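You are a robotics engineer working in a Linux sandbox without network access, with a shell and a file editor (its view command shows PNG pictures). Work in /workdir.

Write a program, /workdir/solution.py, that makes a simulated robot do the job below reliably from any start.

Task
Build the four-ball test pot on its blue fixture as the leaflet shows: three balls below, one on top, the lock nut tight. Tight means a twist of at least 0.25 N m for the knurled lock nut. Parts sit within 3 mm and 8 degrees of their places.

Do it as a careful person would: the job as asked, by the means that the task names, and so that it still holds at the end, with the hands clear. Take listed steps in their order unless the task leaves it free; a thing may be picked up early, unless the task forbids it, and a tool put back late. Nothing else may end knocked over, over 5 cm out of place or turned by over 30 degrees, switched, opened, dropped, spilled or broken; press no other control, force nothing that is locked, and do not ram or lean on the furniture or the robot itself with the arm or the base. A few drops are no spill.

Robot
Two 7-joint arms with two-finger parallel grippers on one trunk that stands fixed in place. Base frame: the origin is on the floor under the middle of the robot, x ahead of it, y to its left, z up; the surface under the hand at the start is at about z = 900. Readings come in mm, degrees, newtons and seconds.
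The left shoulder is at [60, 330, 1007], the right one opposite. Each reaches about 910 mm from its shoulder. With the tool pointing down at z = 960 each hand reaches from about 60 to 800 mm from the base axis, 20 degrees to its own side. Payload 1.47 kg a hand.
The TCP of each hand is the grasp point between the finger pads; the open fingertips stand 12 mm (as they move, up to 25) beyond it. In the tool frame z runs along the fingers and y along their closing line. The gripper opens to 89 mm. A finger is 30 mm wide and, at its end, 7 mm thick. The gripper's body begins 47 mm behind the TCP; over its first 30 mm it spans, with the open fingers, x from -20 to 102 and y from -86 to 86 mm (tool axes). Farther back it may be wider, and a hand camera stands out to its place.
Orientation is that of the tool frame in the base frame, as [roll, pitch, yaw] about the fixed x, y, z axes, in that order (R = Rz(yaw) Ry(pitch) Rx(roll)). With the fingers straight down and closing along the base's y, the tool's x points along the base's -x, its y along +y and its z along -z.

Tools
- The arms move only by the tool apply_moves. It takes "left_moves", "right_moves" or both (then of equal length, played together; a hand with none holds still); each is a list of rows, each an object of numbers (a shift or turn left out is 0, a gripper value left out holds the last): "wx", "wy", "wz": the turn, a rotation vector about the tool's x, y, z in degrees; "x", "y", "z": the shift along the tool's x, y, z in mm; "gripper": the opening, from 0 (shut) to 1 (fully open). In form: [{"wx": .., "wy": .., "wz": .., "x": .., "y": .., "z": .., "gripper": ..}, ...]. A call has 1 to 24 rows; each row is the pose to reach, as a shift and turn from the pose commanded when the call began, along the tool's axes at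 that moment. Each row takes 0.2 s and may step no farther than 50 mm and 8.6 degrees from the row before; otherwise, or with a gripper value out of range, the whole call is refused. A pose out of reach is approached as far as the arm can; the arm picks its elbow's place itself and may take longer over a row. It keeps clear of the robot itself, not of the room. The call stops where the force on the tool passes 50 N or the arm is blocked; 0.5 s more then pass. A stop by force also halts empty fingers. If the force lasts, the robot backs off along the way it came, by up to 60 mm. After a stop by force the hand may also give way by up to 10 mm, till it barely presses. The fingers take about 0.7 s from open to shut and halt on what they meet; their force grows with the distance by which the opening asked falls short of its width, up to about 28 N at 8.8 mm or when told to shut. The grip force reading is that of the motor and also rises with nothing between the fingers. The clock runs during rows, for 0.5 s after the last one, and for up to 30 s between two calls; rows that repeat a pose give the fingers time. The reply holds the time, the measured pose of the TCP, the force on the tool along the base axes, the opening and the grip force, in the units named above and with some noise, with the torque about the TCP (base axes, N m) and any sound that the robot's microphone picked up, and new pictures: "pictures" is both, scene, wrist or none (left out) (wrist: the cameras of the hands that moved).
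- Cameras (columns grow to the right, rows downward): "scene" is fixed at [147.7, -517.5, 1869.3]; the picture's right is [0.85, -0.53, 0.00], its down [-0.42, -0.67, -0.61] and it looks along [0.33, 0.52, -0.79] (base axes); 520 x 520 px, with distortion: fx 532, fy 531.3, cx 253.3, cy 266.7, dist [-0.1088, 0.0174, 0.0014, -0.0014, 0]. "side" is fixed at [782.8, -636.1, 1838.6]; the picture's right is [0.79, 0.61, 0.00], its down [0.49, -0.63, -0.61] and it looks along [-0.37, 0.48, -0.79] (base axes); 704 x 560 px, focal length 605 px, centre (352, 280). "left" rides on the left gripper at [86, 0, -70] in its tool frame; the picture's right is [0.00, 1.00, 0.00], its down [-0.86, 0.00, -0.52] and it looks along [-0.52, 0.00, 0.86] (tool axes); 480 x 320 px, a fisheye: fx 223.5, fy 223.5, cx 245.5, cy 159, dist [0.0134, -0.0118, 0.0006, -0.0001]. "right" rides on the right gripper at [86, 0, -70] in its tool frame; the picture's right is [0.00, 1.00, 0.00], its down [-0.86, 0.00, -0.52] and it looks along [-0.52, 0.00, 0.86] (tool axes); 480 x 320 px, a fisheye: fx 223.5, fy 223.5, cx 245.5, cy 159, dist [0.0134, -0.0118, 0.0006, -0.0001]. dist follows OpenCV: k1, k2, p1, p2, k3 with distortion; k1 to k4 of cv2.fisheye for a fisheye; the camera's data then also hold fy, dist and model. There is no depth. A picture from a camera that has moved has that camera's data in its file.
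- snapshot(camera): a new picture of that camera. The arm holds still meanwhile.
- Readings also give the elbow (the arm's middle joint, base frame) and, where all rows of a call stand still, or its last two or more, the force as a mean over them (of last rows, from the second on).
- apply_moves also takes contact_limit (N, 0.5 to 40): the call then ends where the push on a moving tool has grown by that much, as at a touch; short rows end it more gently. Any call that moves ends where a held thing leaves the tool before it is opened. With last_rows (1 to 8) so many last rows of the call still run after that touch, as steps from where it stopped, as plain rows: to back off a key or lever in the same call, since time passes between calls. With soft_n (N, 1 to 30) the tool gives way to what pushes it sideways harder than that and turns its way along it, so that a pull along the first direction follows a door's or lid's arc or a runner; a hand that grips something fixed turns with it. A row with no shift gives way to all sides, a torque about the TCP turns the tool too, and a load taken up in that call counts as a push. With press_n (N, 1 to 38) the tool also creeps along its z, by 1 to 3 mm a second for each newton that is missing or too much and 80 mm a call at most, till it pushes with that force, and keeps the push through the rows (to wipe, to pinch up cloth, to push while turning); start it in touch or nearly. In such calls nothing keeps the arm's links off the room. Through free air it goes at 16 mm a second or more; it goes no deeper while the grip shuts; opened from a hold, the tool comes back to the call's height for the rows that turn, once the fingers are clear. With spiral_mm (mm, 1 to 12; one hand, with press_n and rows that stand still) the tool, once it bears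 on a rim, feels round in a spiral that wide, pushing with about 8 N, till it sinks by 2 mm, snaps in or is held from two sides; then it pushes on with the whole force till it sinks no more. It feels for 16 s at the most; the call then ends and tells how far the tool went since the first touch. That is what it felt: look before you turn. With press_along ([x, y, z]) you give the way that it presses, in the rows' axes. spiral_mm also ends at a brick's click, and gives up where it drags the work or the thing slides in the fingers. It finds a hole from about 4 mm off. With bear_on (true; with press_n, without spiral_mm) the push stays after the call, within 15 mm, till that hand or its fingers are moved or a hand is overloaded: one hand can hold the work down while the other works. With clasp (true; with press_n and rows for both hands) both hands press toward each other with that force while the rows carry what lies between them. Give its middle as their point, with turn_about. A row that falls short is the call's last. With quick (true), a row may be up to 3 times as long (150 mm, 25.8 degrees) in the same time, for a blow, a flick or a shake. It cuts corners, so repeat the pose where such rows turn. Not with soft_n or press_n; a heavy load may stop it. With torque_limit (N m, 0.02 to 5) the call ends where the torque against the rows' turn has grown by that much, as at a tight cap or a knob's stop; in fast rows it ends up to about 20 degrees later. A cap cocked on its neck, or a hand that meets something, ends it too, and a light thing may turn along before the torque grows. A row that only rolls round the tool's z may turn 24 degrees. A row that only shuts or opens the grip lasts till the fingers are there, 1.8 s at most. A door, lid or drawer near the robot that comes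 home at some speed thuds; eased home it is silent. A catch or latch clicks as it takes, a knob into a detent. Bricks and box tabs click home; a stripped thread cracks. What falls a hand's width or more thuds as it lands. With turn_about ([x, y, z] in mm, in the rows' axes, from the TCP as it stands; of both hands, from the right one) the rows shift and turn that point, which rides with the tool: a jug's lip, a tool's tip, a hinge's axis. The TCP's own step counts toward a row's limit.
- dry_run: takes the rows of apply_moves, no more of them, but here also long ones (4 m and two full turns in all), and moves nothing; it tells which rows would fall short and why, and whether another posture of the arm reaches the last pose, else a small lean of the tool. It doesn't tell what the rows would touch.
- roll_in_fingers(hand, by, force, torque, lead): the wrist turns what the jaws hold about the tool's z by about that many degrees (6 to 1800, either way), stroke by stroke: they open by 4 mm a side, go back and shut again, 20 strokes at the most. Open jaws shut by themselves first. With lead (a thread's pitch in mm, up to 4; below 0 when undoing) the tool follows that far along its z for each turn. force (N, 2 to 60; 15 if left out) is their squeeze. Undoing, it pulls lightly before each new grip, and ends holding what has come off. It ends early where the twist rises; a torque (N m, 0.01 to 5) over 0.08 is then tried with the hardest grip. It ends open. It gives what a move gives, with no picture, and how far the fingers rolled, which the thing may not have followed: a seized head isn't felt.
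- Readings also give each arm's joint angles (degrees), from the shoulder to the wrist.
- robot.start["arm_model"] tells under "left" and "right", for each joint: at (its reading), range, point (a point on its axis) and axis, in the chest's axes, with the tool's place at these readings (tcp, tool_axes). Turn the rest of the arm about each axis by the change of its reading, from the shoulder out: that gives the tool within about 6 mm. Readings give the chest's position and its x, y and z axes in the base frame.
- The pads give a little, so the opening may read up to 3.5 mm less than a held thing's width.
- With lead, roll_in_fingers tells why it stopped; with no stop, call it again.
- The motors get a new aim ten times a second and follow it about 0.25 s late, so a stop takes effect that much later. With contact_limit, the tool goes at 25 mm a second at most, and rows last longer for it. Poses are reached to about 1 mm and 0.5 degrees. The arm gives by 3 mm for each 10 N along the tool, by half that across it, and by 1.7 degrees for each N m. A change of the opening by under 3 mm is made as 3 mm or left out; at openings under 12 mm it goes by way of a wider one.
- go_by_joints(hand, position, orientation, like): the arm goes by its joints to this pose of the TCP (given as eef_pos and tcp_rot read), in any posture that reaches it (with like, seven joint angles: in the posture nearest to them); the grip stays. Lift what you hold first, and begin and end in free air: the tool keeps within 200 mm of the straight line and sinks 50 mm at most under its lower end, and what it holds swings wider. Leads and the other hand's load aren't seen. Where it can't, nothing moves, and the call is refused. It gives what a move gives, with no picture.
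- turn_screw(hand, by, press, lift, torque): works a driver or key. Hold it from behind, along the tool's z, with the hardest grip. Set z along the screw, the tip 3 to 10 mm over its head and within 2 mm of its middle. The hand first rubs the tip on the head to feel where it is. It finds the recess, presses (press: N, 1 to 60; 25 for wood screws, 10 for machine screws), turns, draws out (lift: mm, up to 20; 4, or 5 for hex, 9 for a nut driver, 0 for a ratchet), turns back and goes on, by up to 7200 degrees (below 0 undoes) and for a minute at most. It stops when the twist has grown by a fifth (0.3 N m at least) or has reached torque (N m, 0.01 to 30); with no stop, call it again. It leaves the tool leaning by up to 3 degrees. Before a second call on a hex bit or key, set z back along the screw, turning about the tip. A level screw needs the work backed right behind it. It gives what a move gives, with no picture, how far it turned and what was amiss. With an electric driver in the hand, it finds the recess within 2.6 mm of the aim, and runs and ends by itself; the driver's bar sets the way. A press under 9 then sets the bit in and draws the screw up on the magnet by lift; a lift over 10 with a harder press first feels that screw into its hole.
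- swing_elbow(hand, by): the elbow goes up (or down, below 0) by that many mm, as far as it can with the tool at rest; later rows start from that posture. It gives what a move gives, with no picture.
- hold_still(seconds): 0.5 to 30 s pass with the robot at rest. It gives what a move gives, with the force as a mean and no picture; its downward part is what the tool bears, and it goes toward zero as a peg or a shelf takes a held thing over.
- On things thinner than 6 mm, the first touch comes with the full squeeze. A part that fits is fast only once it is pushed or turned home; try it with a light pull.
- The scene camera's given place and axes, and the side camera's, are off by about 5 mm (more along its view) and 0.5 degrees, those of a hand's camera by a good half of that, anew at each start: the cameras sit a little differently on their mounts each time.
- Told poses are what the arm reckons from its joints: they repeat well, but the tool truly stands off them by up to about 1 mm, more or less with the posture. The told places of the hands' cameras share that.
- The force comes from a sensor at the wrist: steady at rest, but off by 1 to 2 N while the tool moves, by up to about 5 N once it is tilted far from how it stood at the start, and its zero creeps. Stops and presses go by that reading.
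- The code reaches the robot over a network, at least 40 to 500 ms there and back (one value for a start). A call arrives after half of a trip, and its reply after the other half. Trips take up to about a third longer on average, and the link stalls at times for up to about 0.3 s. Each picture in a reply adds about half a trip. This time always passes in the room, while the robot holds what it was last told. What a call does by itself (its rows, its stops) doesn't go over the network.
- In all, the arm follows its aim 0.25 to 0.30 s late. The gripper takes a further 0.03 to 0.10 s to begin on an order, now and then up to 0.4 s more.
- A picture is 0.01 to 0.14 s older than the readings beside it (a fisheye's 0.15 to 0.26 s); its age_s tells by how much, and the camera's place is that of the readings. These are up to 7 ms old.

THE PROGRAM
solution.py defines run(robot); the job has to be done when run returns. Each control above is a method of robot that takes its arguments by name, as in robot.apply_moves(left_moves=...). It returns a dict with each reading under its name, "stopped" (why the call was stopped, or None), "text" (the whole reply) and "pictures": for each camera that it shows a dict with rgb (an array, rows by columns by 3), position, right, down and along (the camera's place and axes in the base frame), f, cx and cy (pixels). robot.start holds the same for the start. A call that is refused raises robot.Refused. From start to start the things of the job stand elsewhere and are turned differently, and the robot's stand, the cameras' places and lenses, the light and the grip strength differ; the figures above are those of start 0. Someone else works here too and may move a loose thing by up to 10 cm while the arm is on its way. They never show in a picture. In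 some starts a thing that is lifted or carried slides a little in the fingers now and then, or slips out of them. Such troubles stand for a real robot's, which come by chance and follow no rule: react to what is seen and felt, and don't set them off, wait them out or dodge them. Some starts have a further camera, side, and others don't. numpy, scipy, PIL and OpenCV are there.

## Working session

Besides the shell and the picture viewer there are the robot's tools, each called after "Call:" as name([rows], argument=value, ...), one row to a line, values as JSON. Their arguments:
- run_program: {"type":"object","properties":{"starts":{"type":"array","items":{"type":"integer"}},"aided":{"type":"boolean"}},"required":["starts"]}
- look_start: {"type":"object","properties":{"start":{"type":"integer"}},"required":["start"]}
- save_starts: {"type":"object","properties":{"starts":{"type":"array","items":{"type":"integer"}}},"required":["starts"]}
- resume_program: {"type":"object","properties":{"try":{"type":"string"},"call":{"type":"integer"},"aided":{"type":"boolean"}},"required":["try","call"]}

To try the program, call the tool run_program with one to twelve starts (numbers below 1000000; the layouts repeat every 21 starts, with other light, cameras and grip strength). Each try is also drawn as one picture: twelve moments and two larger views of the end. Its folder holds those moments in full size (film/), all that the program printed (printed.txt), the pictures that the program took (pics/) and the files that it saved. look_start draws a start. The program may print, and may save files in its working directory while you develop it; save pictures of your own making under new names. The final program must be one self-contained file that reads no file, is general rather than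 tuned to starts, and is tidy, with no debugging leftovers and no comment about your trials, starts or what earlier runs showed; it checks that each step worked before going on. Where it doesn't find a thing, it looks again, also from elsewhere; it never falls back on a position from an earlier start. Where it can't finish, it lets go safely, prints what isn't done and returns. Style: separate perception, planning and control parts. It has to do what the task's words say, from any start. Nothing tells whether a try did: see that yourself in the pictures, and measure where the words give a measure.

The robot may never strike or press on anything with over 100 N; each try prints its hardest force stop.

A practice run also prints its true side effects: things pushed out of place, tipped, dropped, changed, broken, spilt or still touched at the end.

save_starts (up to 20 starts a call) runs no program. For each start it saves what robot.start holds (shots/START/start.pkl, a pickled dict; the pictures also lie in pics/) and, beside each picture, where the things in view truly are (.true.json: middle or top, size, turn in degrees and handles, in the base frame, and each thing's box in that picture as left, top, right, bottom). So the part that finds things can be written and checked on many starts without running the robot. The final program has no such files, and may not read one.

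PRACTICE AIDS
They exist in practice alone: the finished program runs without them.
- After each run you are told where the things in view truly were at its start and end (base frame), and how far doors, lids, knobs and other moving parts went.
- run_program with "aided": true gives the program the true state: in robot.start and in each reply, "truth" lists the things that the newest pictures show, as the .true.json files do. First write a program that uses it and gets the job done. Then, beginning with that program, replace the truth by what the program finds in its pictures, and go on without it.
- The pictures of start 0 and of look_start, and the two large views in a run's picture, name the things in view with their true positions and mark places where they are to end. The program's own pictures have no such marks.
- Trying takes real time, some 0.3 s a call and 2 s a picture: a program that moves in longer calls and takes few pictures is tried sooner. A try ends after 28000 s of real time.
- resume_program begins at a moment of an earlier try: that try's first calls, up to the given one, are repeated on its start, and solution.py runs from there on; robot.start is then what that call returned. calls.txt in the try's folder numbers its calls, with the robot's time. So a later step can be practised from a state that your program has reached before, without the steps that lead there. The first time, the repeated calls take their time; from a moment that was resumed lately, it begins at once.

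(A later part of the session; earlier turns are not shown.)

View /workdir/v/b.png

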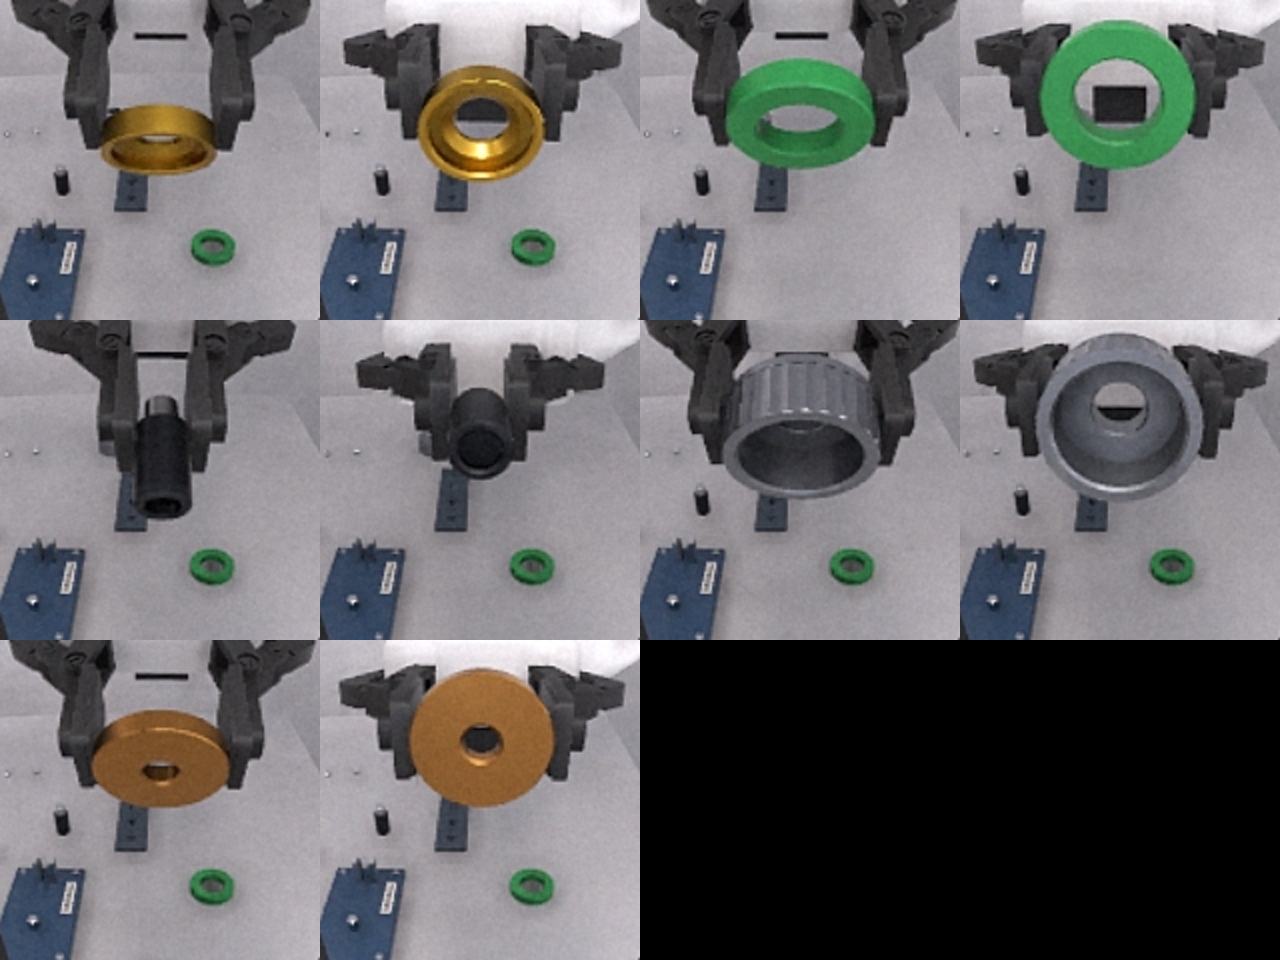

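```bash
cd /workdir; wc -l src/*.py dev/*.py; cat src/a_catalogue.py src/b_camera.py
```

```text
   178 src/a_catalogue.py
   142 src/b_camera.py
   176 src/c_search.py
   204 src/d_fit.py
   160 src/e_scene.py
   197 src/f_plan.py
   117 src/g_grasp.py
   115 src/h_control.py
   183 src/i_job.py
    29 dev/cam0.py
    28 dev/ds.py
    61 dev/fit0.py
    25 dev/kin0.py
    22 dev/leaf0.py
    29 dev/lib.py
    18 dev/meas0.py
    13 dev/mont.py
    30 dev/rec.py
    34 dev/spy.py
    20 dev/state.py
     6 dev/t_b.py
    14 dev/t_b0.py
     7 dev/t_ball.py
    20 dev/t_ball2.py
    14 dev/t_ball3.py
    28 dev/t_cal.py
    19 dev/t_chain.py
    30 dev/t_handle.py
    20 dev/t_hov.py
    21 dev/t_ih.py
    14 dev/t_loc.py
    13 dev/t_mem.py
    18 dev/t_parts.py
    37 dev/t_plan.py
    17 dev/t_post.py
    17 dev/t_pot.py
    16 dev/t_search.py
     6 dev/t_stack.py
    22 dev/x_hover.py
    41 dev/x_job.py
    15 dev/x_r.py
    30 dev/x_survey.py
    75 dev/xlib.py
  2281 total
"""Builds the four-ball test pot on its blue fixture.

The file has five parts: the catalogue (shapes of the kit and of the hand), perception
(pictures to places), planning (places to hand poses), control (hand poses to robot calls)
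and the job (the leaflet's steps, each one checked).  Units: mm, degrees, newtons.
"""
from copy import copy
from dataclasses import dataclass, field, replace
from functools import lru_cache
from itertools import product

import cv2
import numpy as np
from scipy import ndimage
from scipy.optimize import least_squares
from scipy.spatial.transform import Rotation

# ======================================================================================
# Catalogue
# ======================================================================================

HANDS = ("left", "right")
TABLE_Z = 900.0
WORK_AREA = ((200.0, -620.0), (1000.0, 620.0))


@dataclass(frozen=True)
class Kind:
    """A part of the kit.  Its frame has the origin in the middle of its foot and z up."""
    name: str
    outline: tuple          # (radius, height) round its section, foot first, then outside, then bore
    faces: tuple = ()       # (colour, inner radius, outer radius, height) of faces seen from above
    rims: tuple = ()        # (radius, height) of the edges that mark it from above
    grip_height: float = 2  # of the fingertips above its foot

    @property
    def radius(self):
        return max(r for r, _ in self.outline)

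    @property
    def height(self):
        return max(z for _, z in self.outline)


BALL_R = 6.35
DISC = Kind("thrust disc", ((25, 0), (25, 8.5), (6.7, 8.5), (6.7, 0)),
            (("bronze", 9, 23, 9),), ((25, 8), (6.8, 8)))
POT = Kind("ball pot", ((27, 0), (27, 21.6), (22.5, 22), (22.5, 31.6), (18.6, 31.6), (18.6, 26), (0, 26)),
           (("plain", 0, 25, 28),), ((27, 21), (22.5, 31), (18.6, 31), (18.6, 26)), 6)
CUP = Kind("ball cup", ((18, 0), (18, 11.5), (14, 11.5), (14, 3), (0, 3)),
           (("black", 0, 16, 8),), ((18, 8),), 7)
RING = Kind("clamp ring", ((22, 0), (22, 10.7), (9.5, 10.7), (14, 0)),
            (("brass", 11.5, 20, 11),), ((22, 10), (9.5, 10.5)), 3)
NUT = Kind("lock nut", ((29, 0), (29, 25.5), (14.5, 26), (14.5, 35.5), (10.6, 35.5), (10.6, 20), (23, 20), (23, 0)),
           (("plain", 17, 27, 26), ("shade", 0, 8, 32)), ((29, 25), (14.5, 35), (10.6, 35)), 6)
COLLAR = Kind("splash collar", ((27, 0), (27, 11.6), (15, 11.6), (15, 0)),
              (("green", 17, 25, 12),), ((27, 11), (15, 11)), 3)
CHUCK = Kind("ball chuck", ((10, 0), (10, 33.6), (6, 34), (6, 45.7), (0, 45.7)),
             (("black", 0, 7, 8), ("black", 0, 7, 20)), ((10, 33), (6, 45.5)), 21)
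BALL = Kind("test ball", ((BALL_R, 0), (BALL_R, 2 * BALL_R), (0, 2 * BALL_R)), grip_height=2.5)
TURNED_PARTS = (COLLAR, DISC, RING, CUP, CHUCK, NUT, POT)

HANDLE_R, HANDLE_Z, HANDLE_END = 4.0, 11.0, 92.0

# The fixture's frame has its origin on the table under the pin and x toward the two posts.
PLATE = (-47.3, 99.4, -44.4, 44.4)
PLATE_H = 11.6
LABEL = (22.8, 73.6, -38.15, -25.55)
SCREWS, SCREW_R, SCREW_H = tuple(product((-38.55, 90.1), (-35.2, 35.2))), 4.45, 1.4
PIN_R, PIN_H = 6.05, 14.5
POSTS, POSTS_H = (73.0, 89.0, -15.0, 15.0), 46.0
BOARD, BOARD_PLATE_H = (-75.0, 75.0, -22.0, 22.0), 9.0
BOARD_SEATS, BOARD_H = (-61.0, 61.0, -7.0, 7.0), 16.0


@dataclass(frozen=True)
class Step:
    """A step of the leaflet: a part and its seat in the fixture's frame."""
    kind: Kind
    seat: tuple             # where its foot ends
    entry: float            # the height of the rim that its foot has to pass
    drop: float = 0.0       # how far above its seat the fingers have to let go


STEPS = (Step(DISC, (0, 0, 11.8), 26.5), Step(POT, (0, 0, 20.8), 37), Step(CUP, (0, 0, 46.8), 53),
         Step(BALL, (0, 7.4, 50.2), 63, 11), Step(BALL, (-6.4, -3.7, 50.2), 63, 11), Step(BALL, (6.4, -3.7, 50.2), 63, 11),
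         Step(RING, (0, 0, 54.7), 63), Step(BALL, (0, 0, 61.4), 68, 5), Step(NUT, (0, 0, 44), 74, 6),
         Step(COLLAR, (0, 0, 70), 80), Step(CHUCK, (0, 0, 68), 83))
PITCH, TIGHT = 1.5, 0.45    # the lock nut's thread, and the twist in N m that it gets

# The leaflet's frame has its origin in the middle of its lower edge and y away from the reader.
LEAFLET_WIDTH, LEAFLET_LENGTH, LEAFLET_FOOT, LEAFLET_LEAN = 420.0, 304.0, 193.0, 30.0
LEAFLET_MARKS = (("green", -150, 52, 12), ("green", 38, 70, 8), ("green", 135, 43, 13), ("warm", -50, 140, 10),
                 ("blue", 58, 26, 10), ("blue", 175, 57, 8), ("blue", 115, 25, 7), ("blue", -165, 230, 12),
                 ("paper", -100, 50, 12), ("paper", -5, 45, 8), ("paper", 80, 68, 10), ("paper", -185, 60, 10))

CAMERA_AT = np.array([86.0, 0.0, -70.0])    # in the tool frame
CAMERA_LEAN = 31.1
FULL_GAP = 89.0
FINGER_HALF_WIDTH = 15.0


def fingertip(gap):
    """How far the fingertips stand beyond the TCP: they swing on links 55 mm long."""
    return float(np.sqrt(55.0 ** 2 - ((gap - 18.0) / 2) ** 2) - 30.0)


def hand_boxes(gap):
    """The hand as boxes (x0, x1, y0, y1, z0, z1) in the tool frame; the fingers come first."""
    tip, inner = fingertip(gap), gap / 2
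    finger = ((-15, 15, inner, inner + 7.5, tip - 16, tip), (-16, 16, inner, inner + 12, tip - 50, tip - 16),
              (-10, 10, inner, inner + 22, tip - 62, tip - 38), (-10, 10, max(inner - 20, 0), inner + 42, -75, tip - 56))
    boxes = [box for x0, x1, y0, y1, z0, z1 in finger for box in ((x0, x1, y0, y1, z0, z1), (x0, x1, -y1, -y0, z0, z1))]
    return boxes + [(-24, 24, -52, 52, -70, -47), (-38, 38, -55, 55, -160, -70), (-64, -30, -25, 25, -115, -65),
                    (68, 104, -18, 18, -95, -55), (38, 70, -8, 8, -130, -80), (-48, 48, -48, 48, -290, -160)]


def wrap(angle):
    return (angle + 180.0) % 360.0 - 180.0


def heading(vector):
    return float(np.degrees(np.arctan2(vector[1], vector[0])))


def toward(angle):
    """Level unit vector(s) for an angle about z."""
    angle = np.radians(angle)
    return np.stack([np.cos(angle), np.sin(angle), 0 * angle], -1)


def turn_z(angle):
    return Rotation.from_euler("z", angle, degrees=True).as_matrix()


def corners(box):
    return np.array(list(product(box[0:2], box[2:4], box[4:6])), float)


@dataclass(eq=False)
class Frame:
    """A place and an orientation in the base frame."""
    at: np.ndarray
    axes: np.ndarray = field(default_factory=lambda: np.eye(3))

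    @classmethod
    def level(cls, x, y, z=TABLE_Z, yaw=0.0):
        return cls(np.array([x, y, z], float), turn_z(yaw))

    @property
    def yaw(self):
        return heading(self.axes[:, 0])

    @property
    def tilt(self):
        return float(np.degrees(np.arccos(np.clip(self.axes[2, 2], -1, 1))))

    def place(self, points):
        return np.asarray(points, float) @ self.axes.T + self.at

    def local(self, points):
        return (np.asarray(points, float) - self.at) @ self.axes

    def carry(self, inner):
        return Frame(self.place(inner.at), self.axes @ inner.axes)

    def inverse(self):
        return Frame(-self.at @ self.axes, self.axes.T)

    def shifted(self, shift):
        return Frame(self.at + np.asarray(shift, float), self.axes)

    def raised(self, height):
        return self.shifted((0, 0, height))

    def distance(self, other):
        return float(np.linalg.norm(self.at[:2] - other.at[:2]))


# ======================================================================================
# Perception: pictures
# ======================================================================================

class View:
    """One picture of a hand camera, with its geometry and its colours measured against the table's."""

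    def __init__(self, picture, hand, tool, gap, mount):
        self.hand, self.tool, self.gap, self.mount = hand, tool, gap, mount
        self.rgb = picture["rgb"].astype(np.float32)
        axes = np.array([picture["right"], picture["down"], picture["along"]]).T
        self.told = Frame(np.array(picture["position"], float), Rotation.from_matrix(axes).as_matrix())
        self.focal = np.array([picture["f"], picture.get("fy", picture["f"])])
        self.centre = np.array([picture["cx"], picture["cy"]])
        self.dist = np.array(picture["dist"], float)
        rows, cols = np.indices(self.rgb.shape[:2])
        self.clear = np.linalg.norm((np.dstack([cols, rows]) - self.centre) / self.focal, axis=-1) < 1.02
        self.clear[:3], self.clear[-3:], self.clear[:, :3], self.clear[:, -3:] = False, False, False, False
        self.hide_hand()
        self._measure_colours()

    @property
    def camera(self):
        """The camera's frame: the told one, put right by the mount error (shift, turn) found so far."""
        turn = Rotation.from_rotvec(self.mount[3:], degrees=True).as_matrix()
        return self.told.carry(Frame(self.mount[:3], turn))

    def remounted(self, mount):
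        """This view as it would be with another mount error; None leaves it as it is."""
        if mount is None:
            return self
        view = copy(self)
        view.mount = mount
        return view

    def _stretch(self, angle):
        square, k = angle * angle, self.dist
        return 1 + square * (k[0] + square * (k[1] + square * (k[2] + square * k[3])))

    def project(self, points):
        local = self.camera.local(points)
        off_axis = np.hypot(local[..., 0], local[..., 1]) + 1e-9
        angle = np.minimum(np.arctan2(off_axis, local[..., 2]), 1.5)
        return self.centre + self.focal * local[..., :2] * (angle * self._stretch(angle) / off_axis)[..., None]

    def rays(self, pixels):
        flat = (np.asarray(pixels, float) - self.centre) / self.focal
        angle = bent = np.linalg.norm(flat, axis=-1) + 1e-9
        for _ in range(4):
            angle = bent / self._stretch(angle)
        local = np.concatenate([flat * (np.sin(angle) / bent)[..., None], np.cos(angle)[..., None]], -1)
        return local @ self.camera.axes.T

    def on_level(self, pixels, z):
        """Where the rays through these pixels meet the level z."""
        rays, eye = self.rays(pixels), self.camera.at
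        return eye + rays * ((z - eye[2]) / np.minimum(rays[..., 2], -1e-3))[..., None]

    def scale(self, points):
        """Pixels per mm at these points."""
        return self.focal[0] / np.linalg.norm(points - self.camera.at, axis=-1)

    @staticmethod
    def sample(image, pixels):
        """Bilinear samples of an image at pixels of any array shape; zero outside."""
        shape = pixels.shape[:-1]
        flat = pixels.reshape(-1, 2).astype(np.float32)
        padded = np.concatenate([flat, np.zeros((1024 - len(flat) % 1024, 2), np.float32)]).reshape(-1, 1024, 2)
        return warp(image, padded).reshape(-1, *image.shape[2:])[:len(flat)].reshape(shape + image.shape[2:])

    def sees(self, points):
        return self.sample(self.clear, self.project(points)) > 0.99

    def hide(self, points, margin=2):
        """Masks out what the convex body with these corners covers."""
        share = np.linspace(0, 1, 12)[:, None, None, None]
        skin = (points[None, :, None] * share + points[None, None] * (1 - share)).reshape(-1, 3)
        rays = self.camera.local(skin)
        skin = skin[rays[:, 2] > 0.2 * np.linalg.norm(rays, axis=1)]
        if len(skin) > 2:
            cover = np.zeros(self.clear.shape, np.uint8)
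            cv2.fillConvexPoly(cover, cv2.convexHull(np.round(self.project(skin)).astype(np.int32)), 1)
            self.clear &= cv2.dilate(cover, np.ones((2 * margin + 1,) * 2, np.uint8)) == 0

    def hide_hand(self):
        for box in hand_boxes(self.gap)[:8]:
            self.hide(self.tool.place(corners(box)), 2 if self.mount.any() else 8)
        self.clear[-22:] = False

    def _measure_colours(self):
        logs = np.log(blur(self.rgb, 0.7) + 8)
        light = logs.mean(-1)
        table = self.clear & (light > np.percentile(light[self.clear], 40))
        logs -= np.median(logs[table], axis=0)
        red, green, blue = np.moveaxis(logs, -1, 0)
        self.light = logs.mean(-1)
        self.warmth, self.greenness = red - blue, green - (red + blue) / 2
        grey = np.log(self.rgb.mean(-1) + 8)
        self.mottle = blur(np.abs(blur(grey, 0.8) - blur(grey, 2.2)), 0.8)
        self.exposure = float(np.median(self.rgb[table]))
        self.edge_field = edge_field(self.rgb, 0.025 * self.exposure, 1)

    def colour(self, name):
        """How much each pixel, from 0 to 1, has this colour."""
        light, warmth, greenness = self.light, self.warmth, self.greenness
        neutral = lambda: ramp(np.abs(warmth), 0.3, 0.15) * ramp(np.abs(greenness), 0.15, 0.07)
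        return {
            "green": lambda: ramp(greenness - 0.35 * np.maximum(warmth, 0), 0.1, 0.3),
            "warm": lambda: ramp(warmth, 0.25, 0.6),
            "bronze": lambda: ramp(warmth, 0.25, 0.6) * (0.5 + 0.5 * ramp(greenness - 0.22 * warmth, 0.04, -0.04)),
            "brass": lambda: ramp(warmth, 0.25, 0.6) * (0.5 + 0.5 * ramp(greenness - 0.22 * warmth, -0.04, 0.04)),
            "blue": lambda: ramp(warmth, -0.2, -0.36) * ramp(greenness, 0.2, 0.1),
            "slate": lambda: ramp(light, -0.3, -0.6) * ramp(warmth, -0.08, -0.16) * ramp(warmth, -0.42, -0.3),
            "black": lambda: ramp(light, -0.8, -1.25) * ramp(np.abs(warmth), 0.35, 0.22),
            "shade": lambda: ramp(light, -0.6, -1.1),
            "plain": lambda: neutral() * ramp(light, -1.3, -0.95),
            "paper": lambda: neutral() * ramp(light, -0.8, -0.5),
        }[name]()


def blur(image, sigma):
    return cv2.GaussianBlur(image, (0, 0), sigma)


def warp(image, pixels):
    return cv2.remap(image.astype(np.float32, copy=False), pixels, None, cv2.INTER_LINEAR)


def edge_field(image, floor, thinning):
    """Edges as doubled-angle vectors (x is the column), of length near 1 on any crest steeper than floor."""
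    image = blur(image, 0.7)
    along_x, along_y = (cv2.Sobel(image, -1, *order, scale=1 / 8) for order in ((1, 0), (0, 1)))
    xx, yy, xy = (cv2.transform(a * b, np.full((1, 3), 1 / 3))
                  for a, b in ((along_x, along_x), (along_y, along_y), (along_x, along_y)))
    crest = cv2.dilate(xx + yy, np.ones((2 * thinning + 1,) * 2, np.uint8)) + floor ** 2
    return np.dstack([xx - yy, 2 * xy]) / crest[..., None]


def ramp(values, zero, one):
    return np.clip((values - zero) / (one - zero), 0, 1)
```

```bash
cd /workdir; cat src/c_search.py src/d_fit.py
```

```text
# ======================================================================================
# Perception: searching the table
# ======================================================================================

class Chart:
    """A level grid on which several views vote; only what stands at the asked height adds up."""

    def __init__(self, views, low, high, step):
        self.views, self.low, self.step = views, np.array(low, float), step
        self.shape = tuple(int(np.ceil((b - a) / step / 4)) * 4 for a, b in zip(low, high))
        self._level, self._kept, self._maps = None, [], {}

    @classmethod
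    def around(cls, views, at, reach, step=0.8):
        return cls(views, np.array(at[:2]) - reach, np.array(at[:2]) + reach, step)

    def xy(self, index):
        return self.low + np.asarray(index, float) * self.step

    def points(self, z):
        return np.dstack([self.xy(np.moveaxis(np.indices(self.shape), 0, -1)), np.full(self.shape, z)])

    def _layers(self, z):
        """For each view: the window of cells that it sees, its pixel and scale there, and how much its vote counts."""
        if self._level != z:
            self._level, self._kept = z, []
            rough = np.moveaxis(np.indices((self.shape[0] // 4 + 2, self.shape[1] // 4 + 2)), 0, -1) * 4 - 2.5
            points = np.dstack([self.xy(rough), np.full(rough.shape[:2], z)])
            for view in self.views:
                pixels, scale = view.project(points), view.scale(points)
                weight = (max(view.camera.at[2] - z, 0) * scale ** 2 / view.focal[0]) ** 2
                rows, cols = np.nonzero(((view.sample(view.clear, pixels) > 0) & (weight > 0.02))[1:-1, 1:-1])
                if len(rows):
                    block = np.s_[rows.min():rows.max() + 3, cols.min():cols.max() + 3]
                    pixels, scale, weight = (cv2.resize(a[block].astype(np.float32), None, fx=4, fy=4)[4:-4, 4:-4]
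                                             for a in (pixels, scale, weight))
                    window = np.s_[4 * rows.min():4 * rows.max() + 4, 4 * cols.min():4 * cols.max() + 4]
                    self._kept.append((view, window, pixels, scale, weight * (warp(view.clear, pixels) > 0.99)))
        return self._kept

    def vote(self, name, z, measure, doubt=0.02, channels=1):
        """The weighted mean over the views of measure(view, pixels, scale); doubt is the weight of a vote for nothing."""
        if (name, z) not in self._maps:
            total, weights = np.zeros(self.shape + (channels,), np.float32), np.full(self.shape, doubt, np.float32)
            for view, window, pixels, scale, weight in self._layers(z):
                total[window] += np.atleast_3d(measure(view, pixels, scale)) * weight[..., None]
                weights[window] += weight
            self._maps[name, z] = np.squeeze(total / weights[..., None])
        return self._maps[name, z]

    def colour(self, name, z):
        return self.vote(name, round(z), lambda view, pixels, _: warp(view.colour(name), pixels))

    def _edge_field(self, view, pixels, _):
        return edge_field(warp(view.rgb, pixels), 0.025 * view.exposure * self.step, int(round(1.5 / self.step)))

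    def _offsets(self, reach):
        half = int(np.ceil(reach / self.step)) + 1
        return (np.indices((2 * half + 1,) * 2) - half) * self.step

    def rim(self, radius, z):
        """How much of a level circle of this size shows round each cell."""
        edges = self.vote("edges", round(z), self._edge_field, channels=2)
        x, y = self._offsets(radius + 2)
        band = np.exp(-0.5 * ((np.hypot(x, y) - radius) / 0.7) ** 2)
        angle = 2 * np.arctan2(x, y)
        return sum(cv2.filter2D(edges[..., i], -1, band * wave / band.sum(), borderType=cv2.BORDER_CONSTANT)
                   for i, wave in enumerate((np.cos(angle), np.sin(angle))))

    def patch(self, votes, inside, reach):
        """The mean of the votes over a shape, given as inside(x, y), round each cell."""
        kernel = inside(*self._offsets(reach)).astype(np.float32)
        return cv2.filter2D(votes, -1, kernel / kernel.sum(), borderType=cv2.BORDER_CONSTANT)

    def band(self, votes, inner, outer):
        return self.patch(votes, lambda x, y: (np.hypot(x, y) >= inner) & (np.hypot(x, y) <= outer), outer)

    def peaks(self, score, count, apart):
        """The best few places, as (score, x, y)."""
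        score, found = score.copy(), []
        for _ in range(count):
            index = np.unravel_index(np.argmax(score), score.shape)
            found.append((float(score[index]), *self.xy(index)))
            cv2.circle(score, (int(index[1]), int(index[0])), int(apart / self.step), -1.0, -1)
        return found


def in_box(box, yaw, grow=0.0):
    """inside(x, y) for a rectangle (x0, x1, y0, y1) turned by yaw."""
    cos, sin, _ = toward(yaw)

    def inside(x, y):
        u, v = cos * x + sin * y, cos * y - sin * x
        return (u >= box[0] - grow) & (u <= box[1] + grow) & (v >= box[2] - grow) & (v <= box[3] + grow)
    return inside


def best_turned(chart, score_at, yaws):
    """The best (score, frame) of score_at(yaw), a map over the chart."""
    score, x, y, yaw = max((*chart.peaks(score_at(yaw), 1, 1)[0], yaw) for yaw in yaws)
    return score, Frame.level(x, y, TABLE_Z, yaw)


def search_slab(chart, box, colour, z, mark=None):
    """A flat slab of one colour; mark is a light patch on it that tells its ends apart."""
    votes, paper, reach = chart.colour(colour, z), chart.colour("paper", z), np.abs(box).max() + 30

    def score_at(yaw):
        slab, margin = in_box(box, yaw), in_box(box, yaw, 10)
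        score = chart.patch(votes, slab, reach) - chart.patch(votes, lambda x, y: margin(x, y) & ~slab(x, y), reach)
        return score * (0.6 + 0.4 * chart.patch(paper, in_box(mark, yaw), reach)) if mark else score

    _, rough = best_turned(chart, score_at, np.arange(-180, 180 if mark else 0, 12))
    return best_turned(chart, score_at, rough.yaw + np.arange(-8, 9, 2))


def search_fixture(views):
    return search_slab(Chart(views, *WORK_AREA, 3.0), PLATE, "blue", TABLE_Z + PLATE_H, LABEL)


def search_board(views):
    return search_slab(Chart(views, *WORK_AREA, 3.0), BOARD, "slate", TABLE_Z + 10)


def leaflet_point(across, up):
    lean = np.radians(LEAFLET_LEAN)
    return np.array([across, up * np.sin(lean), up * np.cos(lean)])


def leaflet_corners():
    ends = (-LEAFLET_WIDTH / 2, LEAFLET_WIDTH / 2)
    return np.array([point for u in ends
                     for point in (leaflet_point(u, 0), leaflet_point(u, LEAFLET_LENGTH), (u, LEAFLET_FOOT, 0))])


def search_leaflet(views):
    """The stand with the leaflet, by the coloured drawings on its lower rows."""
    chart, marks = Chart(views, (400, -700), (1200, 700), 3.0), []
    for colour, across, up, radius in LEAFLET_MARKS:
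        point = leaflet_point(across, up)
        votes = chart.band(chart.colour(colour, TABLE_Z + point[2]), 0, radius)
        marks.append((votes * (0.3 if colour == "paper" else 1), point))

    def score_at(yaw):
        moved = (ndimage.shift(votes, -np.round(turn_z(yaw) @ point / chart.step)[:2], order=0) for votes, point in marks)
        return sum(np.sqrt(np.maximum(votes, 0)) for votes in moved) / len(marks)

    _, rough = best_turned(chart, score_at, np.arange(-150, -29, 5))
    return best_turned(chart, score_at, rough.yaw + np.arange(-4, 5))


def part_votes(chart, kind, base):
    """How well an upright part with its foot at the height base fits each cell."""
    rims = np.mean([np.maximum(chart.rim(r, base + z), 0) for r, z in kind.rims], axis=0)
    colours = np.mean([chart.band(chart.colour(colour, base + z), inner, outer)
                       for colour, inner, outer, z in kind.faces], axis=0)
    return rims * colours


def ball_votes(chart, base):
    """How well a ball lying at the height base fits each cell.

    A mirror ball is a mottled, colourless spot on smooth ground, lighter than the shade round it.
    """
    ways = toward(np.arange(0, 360, 30))[:, :2].astype(np.float32)

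    def evidence(view, pixels, scale):
        around = lambda image, far, some: [warp(image, pixels + (far * BALL_R * scale)[..., None] * way) for way in some]
        looks = np.dstack([view.light, view.mottle, np.hypot(view.warmth, 2 * view.greenness)])
        light, mottle, colour = cv2.split(sum(around(looks, 0.6, ways[::2]) + around(looks, 0.3, ways[1::4])) / 9)
        lighter = sum(np.tanh((light - shade) / 0.08) for shade in around(view.light, 1.25, ways)) / len(ways)
        rougher = mottle / (mottle + np.median(around(view.mottle, 2.3, ways[:10:2]), axis=0) + 0.006)
        return ramp(lighter, -0.4, 0.8) * ramp(rougher, 0.5, 0.8) * ramp(light, -0.75, -0.45) * ramp(colour, 0.26, 0.12)

    return blur(chart.vote("ball", base + 1.2 * BALL_R, evidence, 0.3), 1.0 / chart.step)

# ======================================================================================
# Perception: fitting shapes to edges
# ======================================================================================

@dataclass
class Edges:
    """Points on a shape's visible edges with their directions; sign is +1 where the left is lighter."""
    points: np.ndarray
    tangents: np.ndarray
    signs: np.ndarray

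    @classmethod
    def circle(cls, centre, radius, count, sign=0):
        angles = np.arange(count) * 360 / count
        return cls(np.array(centre, float) + radius * toward(angles), toward(angles + 90), np.full(count, sign))

    @classmethod
    def line(cls, start, end, count, sign=0):
        start, span = np.array(start, float), np.subtract(end, start)
        points = start + np.linspace(0.1, 0.9, count)[:, None] * span
        return cls(points, np.tile(span / np.linalg.norm(span), (count, 1)), np.full(count, sign))

    @classmethod
    def join(cls, parts):
        return cls(*(np.concatenate([getattr(part, name) for part in parts]) for name in ("points", "tangents", "signs")))

    def only(self, keep):
        return Edges(self.points[keep], self.tangents[keep], self.signs[keep])


def in_solid(kind, points):
    """Which points, in the part's frame, lie inside its material."""
    radius, height = np.hypot(points[..., 0], points[..., 1]), points[..., 2]
    if kind is BALL:
        return np.hypot(radius, height - BALL_R) < BALL_R
    outline = list(kind.outline) + ([(0, 0)] if kind.outline[-1][0] == 0 else [])
    inside = np.zeros(radius.shape, bool)
    for (r0, z0), (r1, z1) in zip(outline, outline[1:] + outline[:1]):
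        if z0 != z1:
            inside ^= ((z0 > height) != (z1 > height)) & (radius < r0 + (height - z0) * (r1 - r0) / (z1 - z0))
    return inside


def sight_lines(points, eye):
    rays = eye - points
    steps = np.geomspace(1.0, 90.0, 36)[:, None]
    return points[:, None] + steps * (rays / np.linalg.norm(rays, axis=1, keepdims=True))[:, None]


def ball_edges(eye):
    centre = np.array([0, 0, BALL_R])
    sight = (eye - centre) / np.linalg.norm(eye - centre)
    first = np.cross(sight, (0.6, 0.8, 0))
    first /= np.linalg.norm(first)
    basis, flat = np.array([first, np.cross(sight, first), sight]), Edges.circle((0, 0, 0), BALL_R, 40)
    return Edges(centre + flat.points @ basis, flat.tangents @ basis, flat.signs)


def part_edges(kind, eye):
    """The edges of a part that show to an eye at this place in the part's frame."""
    if kind is BALL:
        return ball_edges(eye)
    parts = [Edges.circle((0, 0, z), r, int(24 + 2 * r)) for r, z in kind.outline if r > 0]
    for (r0, z0), (r1, z1) in zip(kind.outline, kind.outline[1:]):
        if r0 == r1 and z1 > z0 and np.hypot(*eye[:2]) > r0 + 0.15 * abs(eye[2]):
            for side in (-1, 1):
                foot = r0 * toward(heading(eye) + side * np.degrees(np.arccos(r0 / np.hypot(*eye[:2]))))
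                parts.append(Edges.line(foot + (0, 0, z0), foot + (0, 0, z1), int((z1 - z0) / 2)))
    edges = Edges.join(parts)
    return edges.only(~in_solid(kind, sight_lines(edges.points, eye)).any(1))


def fixture_edges(eye):
    def round_box(box):
        ring = [(box[0], box[2]), (box[1], box[2]), (box[1], box[3]), (box[0], box[3])]
        return zip(ring, ring[1:] + ring[:1])

    facing = (eye[1] < PLATE[2], eye[0] > PLATE[1], eye[1] > PLATE[3], eye[0] < PLATE[0])
    parts = [Edges.line((*a, z), (*b, z), 24, -1) for (a, b), z in zip(round_box(PLATE), np.where(facing, 0, PLATE_H))]
    parts += [Edges.line((*a, PLATE_H), (*b, PLATE_H), count, 1) for (a, b), count in zip(round_box(LABEL), (20, 8) * 2)]
    parts += [Edges.circle((*screw, PLATE_H + SCREW_H), SCREW_R, 12, 1) for screw in SCREWS]
    return Edges.join(parts + [Edges.circle((0, 0, PLATE_H + PIN_H), PIN_R, 20, 1)])


def visible_edges(view, shape, frame, hiders=()):
    """The shape's edges that are in the picture and not behind a hider, a (kind, frame)."""
    eye = view.camera.at
    edges = fixture_edges(frame.local(eye)) if shape is PLATE else part_edges(shape, frame.local(eye))
    edges = edges.only(view.sees(frame.place(edges.points)))
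    for kind, place in hiders:
        edges = edges.only(~in_solid(kind, place.local(sight_lines(frame.place(edges.points), eye))).any(1))
    return edges


def in_picture(view, edges, frame):
    """Pixels of the edge points, and unit normals there that point to their left."""
    pixels = view.project(frame.place(edges.points))
    along = view.project(frame.place(edges.points + 0.2 * edges.tangents)) - pixels
    along /= np.linalg.norm(along, axis=-1, keepdims=True) + 1e-9
    return pixels, np.stack([along[..., 1], -along[..., 0]], -1)


def edge_support(view, edges, frame, shifts=np.zeros((1, 3))):
    """For each shift of the frame and each point: the evidence, up to 1, of an edge in the right direction."""
    _, normals = in_picture(view, edges, frame)
    doubled = np.stack([normals[:, 0] ** 2 - normals[:, 1] ** 2, 2 * normals[:, 0] * normals[:, 1]], -1)
    found = view.sample(view.edge_field, view.project(frame.place(edges.points) + shifts[:, None]))
    return np.maximum((found * doubled).sum(-1), 0)


def support(views, shape, frame, shifts=np.zeros((1, 3)), hiders=()):
    """The share, from 0 to 1, of the shape's edges that the views bear out; near views count more."""
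    total, count = np.zeros(len(shifts)), 4.0
    for view in views:
        edges, weight = visible_edges(view, shape, frame, hiders), view.scale(frame.at) ** 2
        if len(edges.points):
            total += weight * edge_support(view, edges, frame, shifts).sum(-1)
            count += weight * len(edges.points)
    return total / count


def level_shifts(reach, step):
    steps = np.arange(-round(reach / step), round(reach / step) + 1) * step
    return np.array([(x, y, 0) for x in steps for y in steps if np.hypot(x, y) <= reach + 1e-6])


def match_edges(view, edges, frame, window):
    """Pairs each edge point with the steepest step across it, within window pixels."""
    pixels, normals = in_picture(view, edges, frame)
    offsets = np.arange(-window - 1, window + 1.01, 0.25)
    across = pixels[:, None] + offsets[:, None] * normals[:, None]
    sideways = 0.7 * normals[:, None, ::-1] * (1, -1)
    profile = sum(view.sample(view.rgb, across + side * sideways) for side in (-1, 0, 1)) / 3
    slope = (profile[:, 6:] - profile[:, :-6]) / 1.5
    signs = edges.signs[:, None]
    slope = np.where(signs == 0, np.sqrt((slope ** 2).mean(-1)), signs * slope.mean(-1))
    best, each = np.clip(slope.argmax(1), 1, slope.shape[1] - 2), np.arange(len(pixels))
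    before, peak, after = (slope[each, best + k] for k in (-1, 0, 1))
    offset = offsets[best + 3] + 0.25 * np.clip(0.5 * (before - after) / (before - 2 * peak + after - 1e-9), -1, 1)
    good = (peak > 0.025 * view.exposure) & (peak >= before) & (peak >= after)
    return edges.points[good], (pixels + offset[:, None] * normals)[good], normals[good]


def align(views, shape, frame_of, start, slack, windows, hiders=(), mount_of=lambda values: None):
    """Adjusts values, each free by about its slack, till the shape at frame_of(values) lies on the edges."""
    start = values = np.array(start, float)
    for window in windows:
        frame, matches = frame_of(values), []
        for view in views:
            view = view.remounted(mount_of(values))
            edges = visible_edges(view, shape, frame, hiders)
            if len(edges.points):
                matches.append((view, *match_edges(view, edges, frame, window)))

        def misses(trial):
            place, mount = frame_of(trial), mount_of(trial)
            off = np.concatenate([((view.remounted(mount).project(place.place(points)) - pixels) * normals).sum(1)
                                  for view, points, pixels, normals in matches] + [[]])
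            soft = max(0.5, window / 5)
            return np.concatenate([soft * np.sign(off) * np.sqrt(np.log1p((off / soft) ** 2)), 0.5 * (trial - start) / slack])

        values = least_squares(misses, values, max_nfev=12).x
    return values


def views_of(views, at, count):
    """The views that show this place best."""
    around = np.asarray(at) + 12 * toward(np.arange(0, 360, 45))
    merit = [view.sees(around).mean() ** 2 * view.scale(np.asarray(at)) for view in views]
    return [views[i] for i in np.argsort(merit)[::-1][:count] if merit[i] > 0.1]


def with_handle(views, frame, reach=180.0):
    """The pot's frame turned, by reach at most, to where its handle shows as a ribbon of lengthwise edges."""
    turns, total = np.arange(-reach, reach, 0.5), 0.0
    along = toward(turns)[:, None, None]
    for view in views:
        across = np.cross(along, frame.local(view.camera.at) - 60 * along - (0, 0, HANDLE_Z))
        across /= np.linalg.norm(across, axis=-1, keepdims=True)
        points = (np.linspace(36, HANDLE_END - 3, 14)[:, None, None] * along
                  + np.linspace(-HANDLE_R, HANDLE_R, 9)[:, None] * across + (0, 0, HANDLE_Z))
        edges = Edges(points.reshape(-1, 3), np.broadcast_to(along, points.shape).reshape(-1, 3), None)
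        found = edge_support(view, edges, frame)[0] * view.sees(frame.place(edges.points))
        total = total + found.reshape(len(turns), -1).sum(1) * view.scale(frame.at) ** 2
    return Frame(frame.at, frame.axes @ turn_z(turns[np.argmax(ndimage.gaussian_filter1d(total + 0 * turns, 1.0))]))


def fit_upright(views, kind, guess, reach, hiders=()):
    """The frame of an upright part within reach of the guess, and how well the views bear it out."""
    shifts = level_shifts(reach, 0.8)
    frame = guess.shifted(shifts[np.argmax(support(views, kind, guess, shifts, hiders))])
    frame_of = lambda values: frame.shifted((*values, 0))
    frame = frame_of(align(views, kind, frame_of, (0, 0), 2.0, (2.0, 1.5), hiders))
    return frame, float(support(views, kind, frame, hiders=hiders)[0])


def calibrate(views, fixture):
    """One hand's mount error, and the fixture's frame as that arm reckons, from its views of the fixture."""
    frame_of = lambda v: Frame.level(*v[6:])
    start, slack = (*np.zeros(6), *fixture.at, fixture.yaw), np.array([3, 3, 3, 0.3, 0.3, 0.3, 10, 10, 0.3, 5]) / 8
    values = align(views, PLATE, frame_of, start, slack, (10, 7, 5, 3, 2, 1.5), mount_of=lambda v: v[:6])
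    return values[:6], frame_of(values)
```

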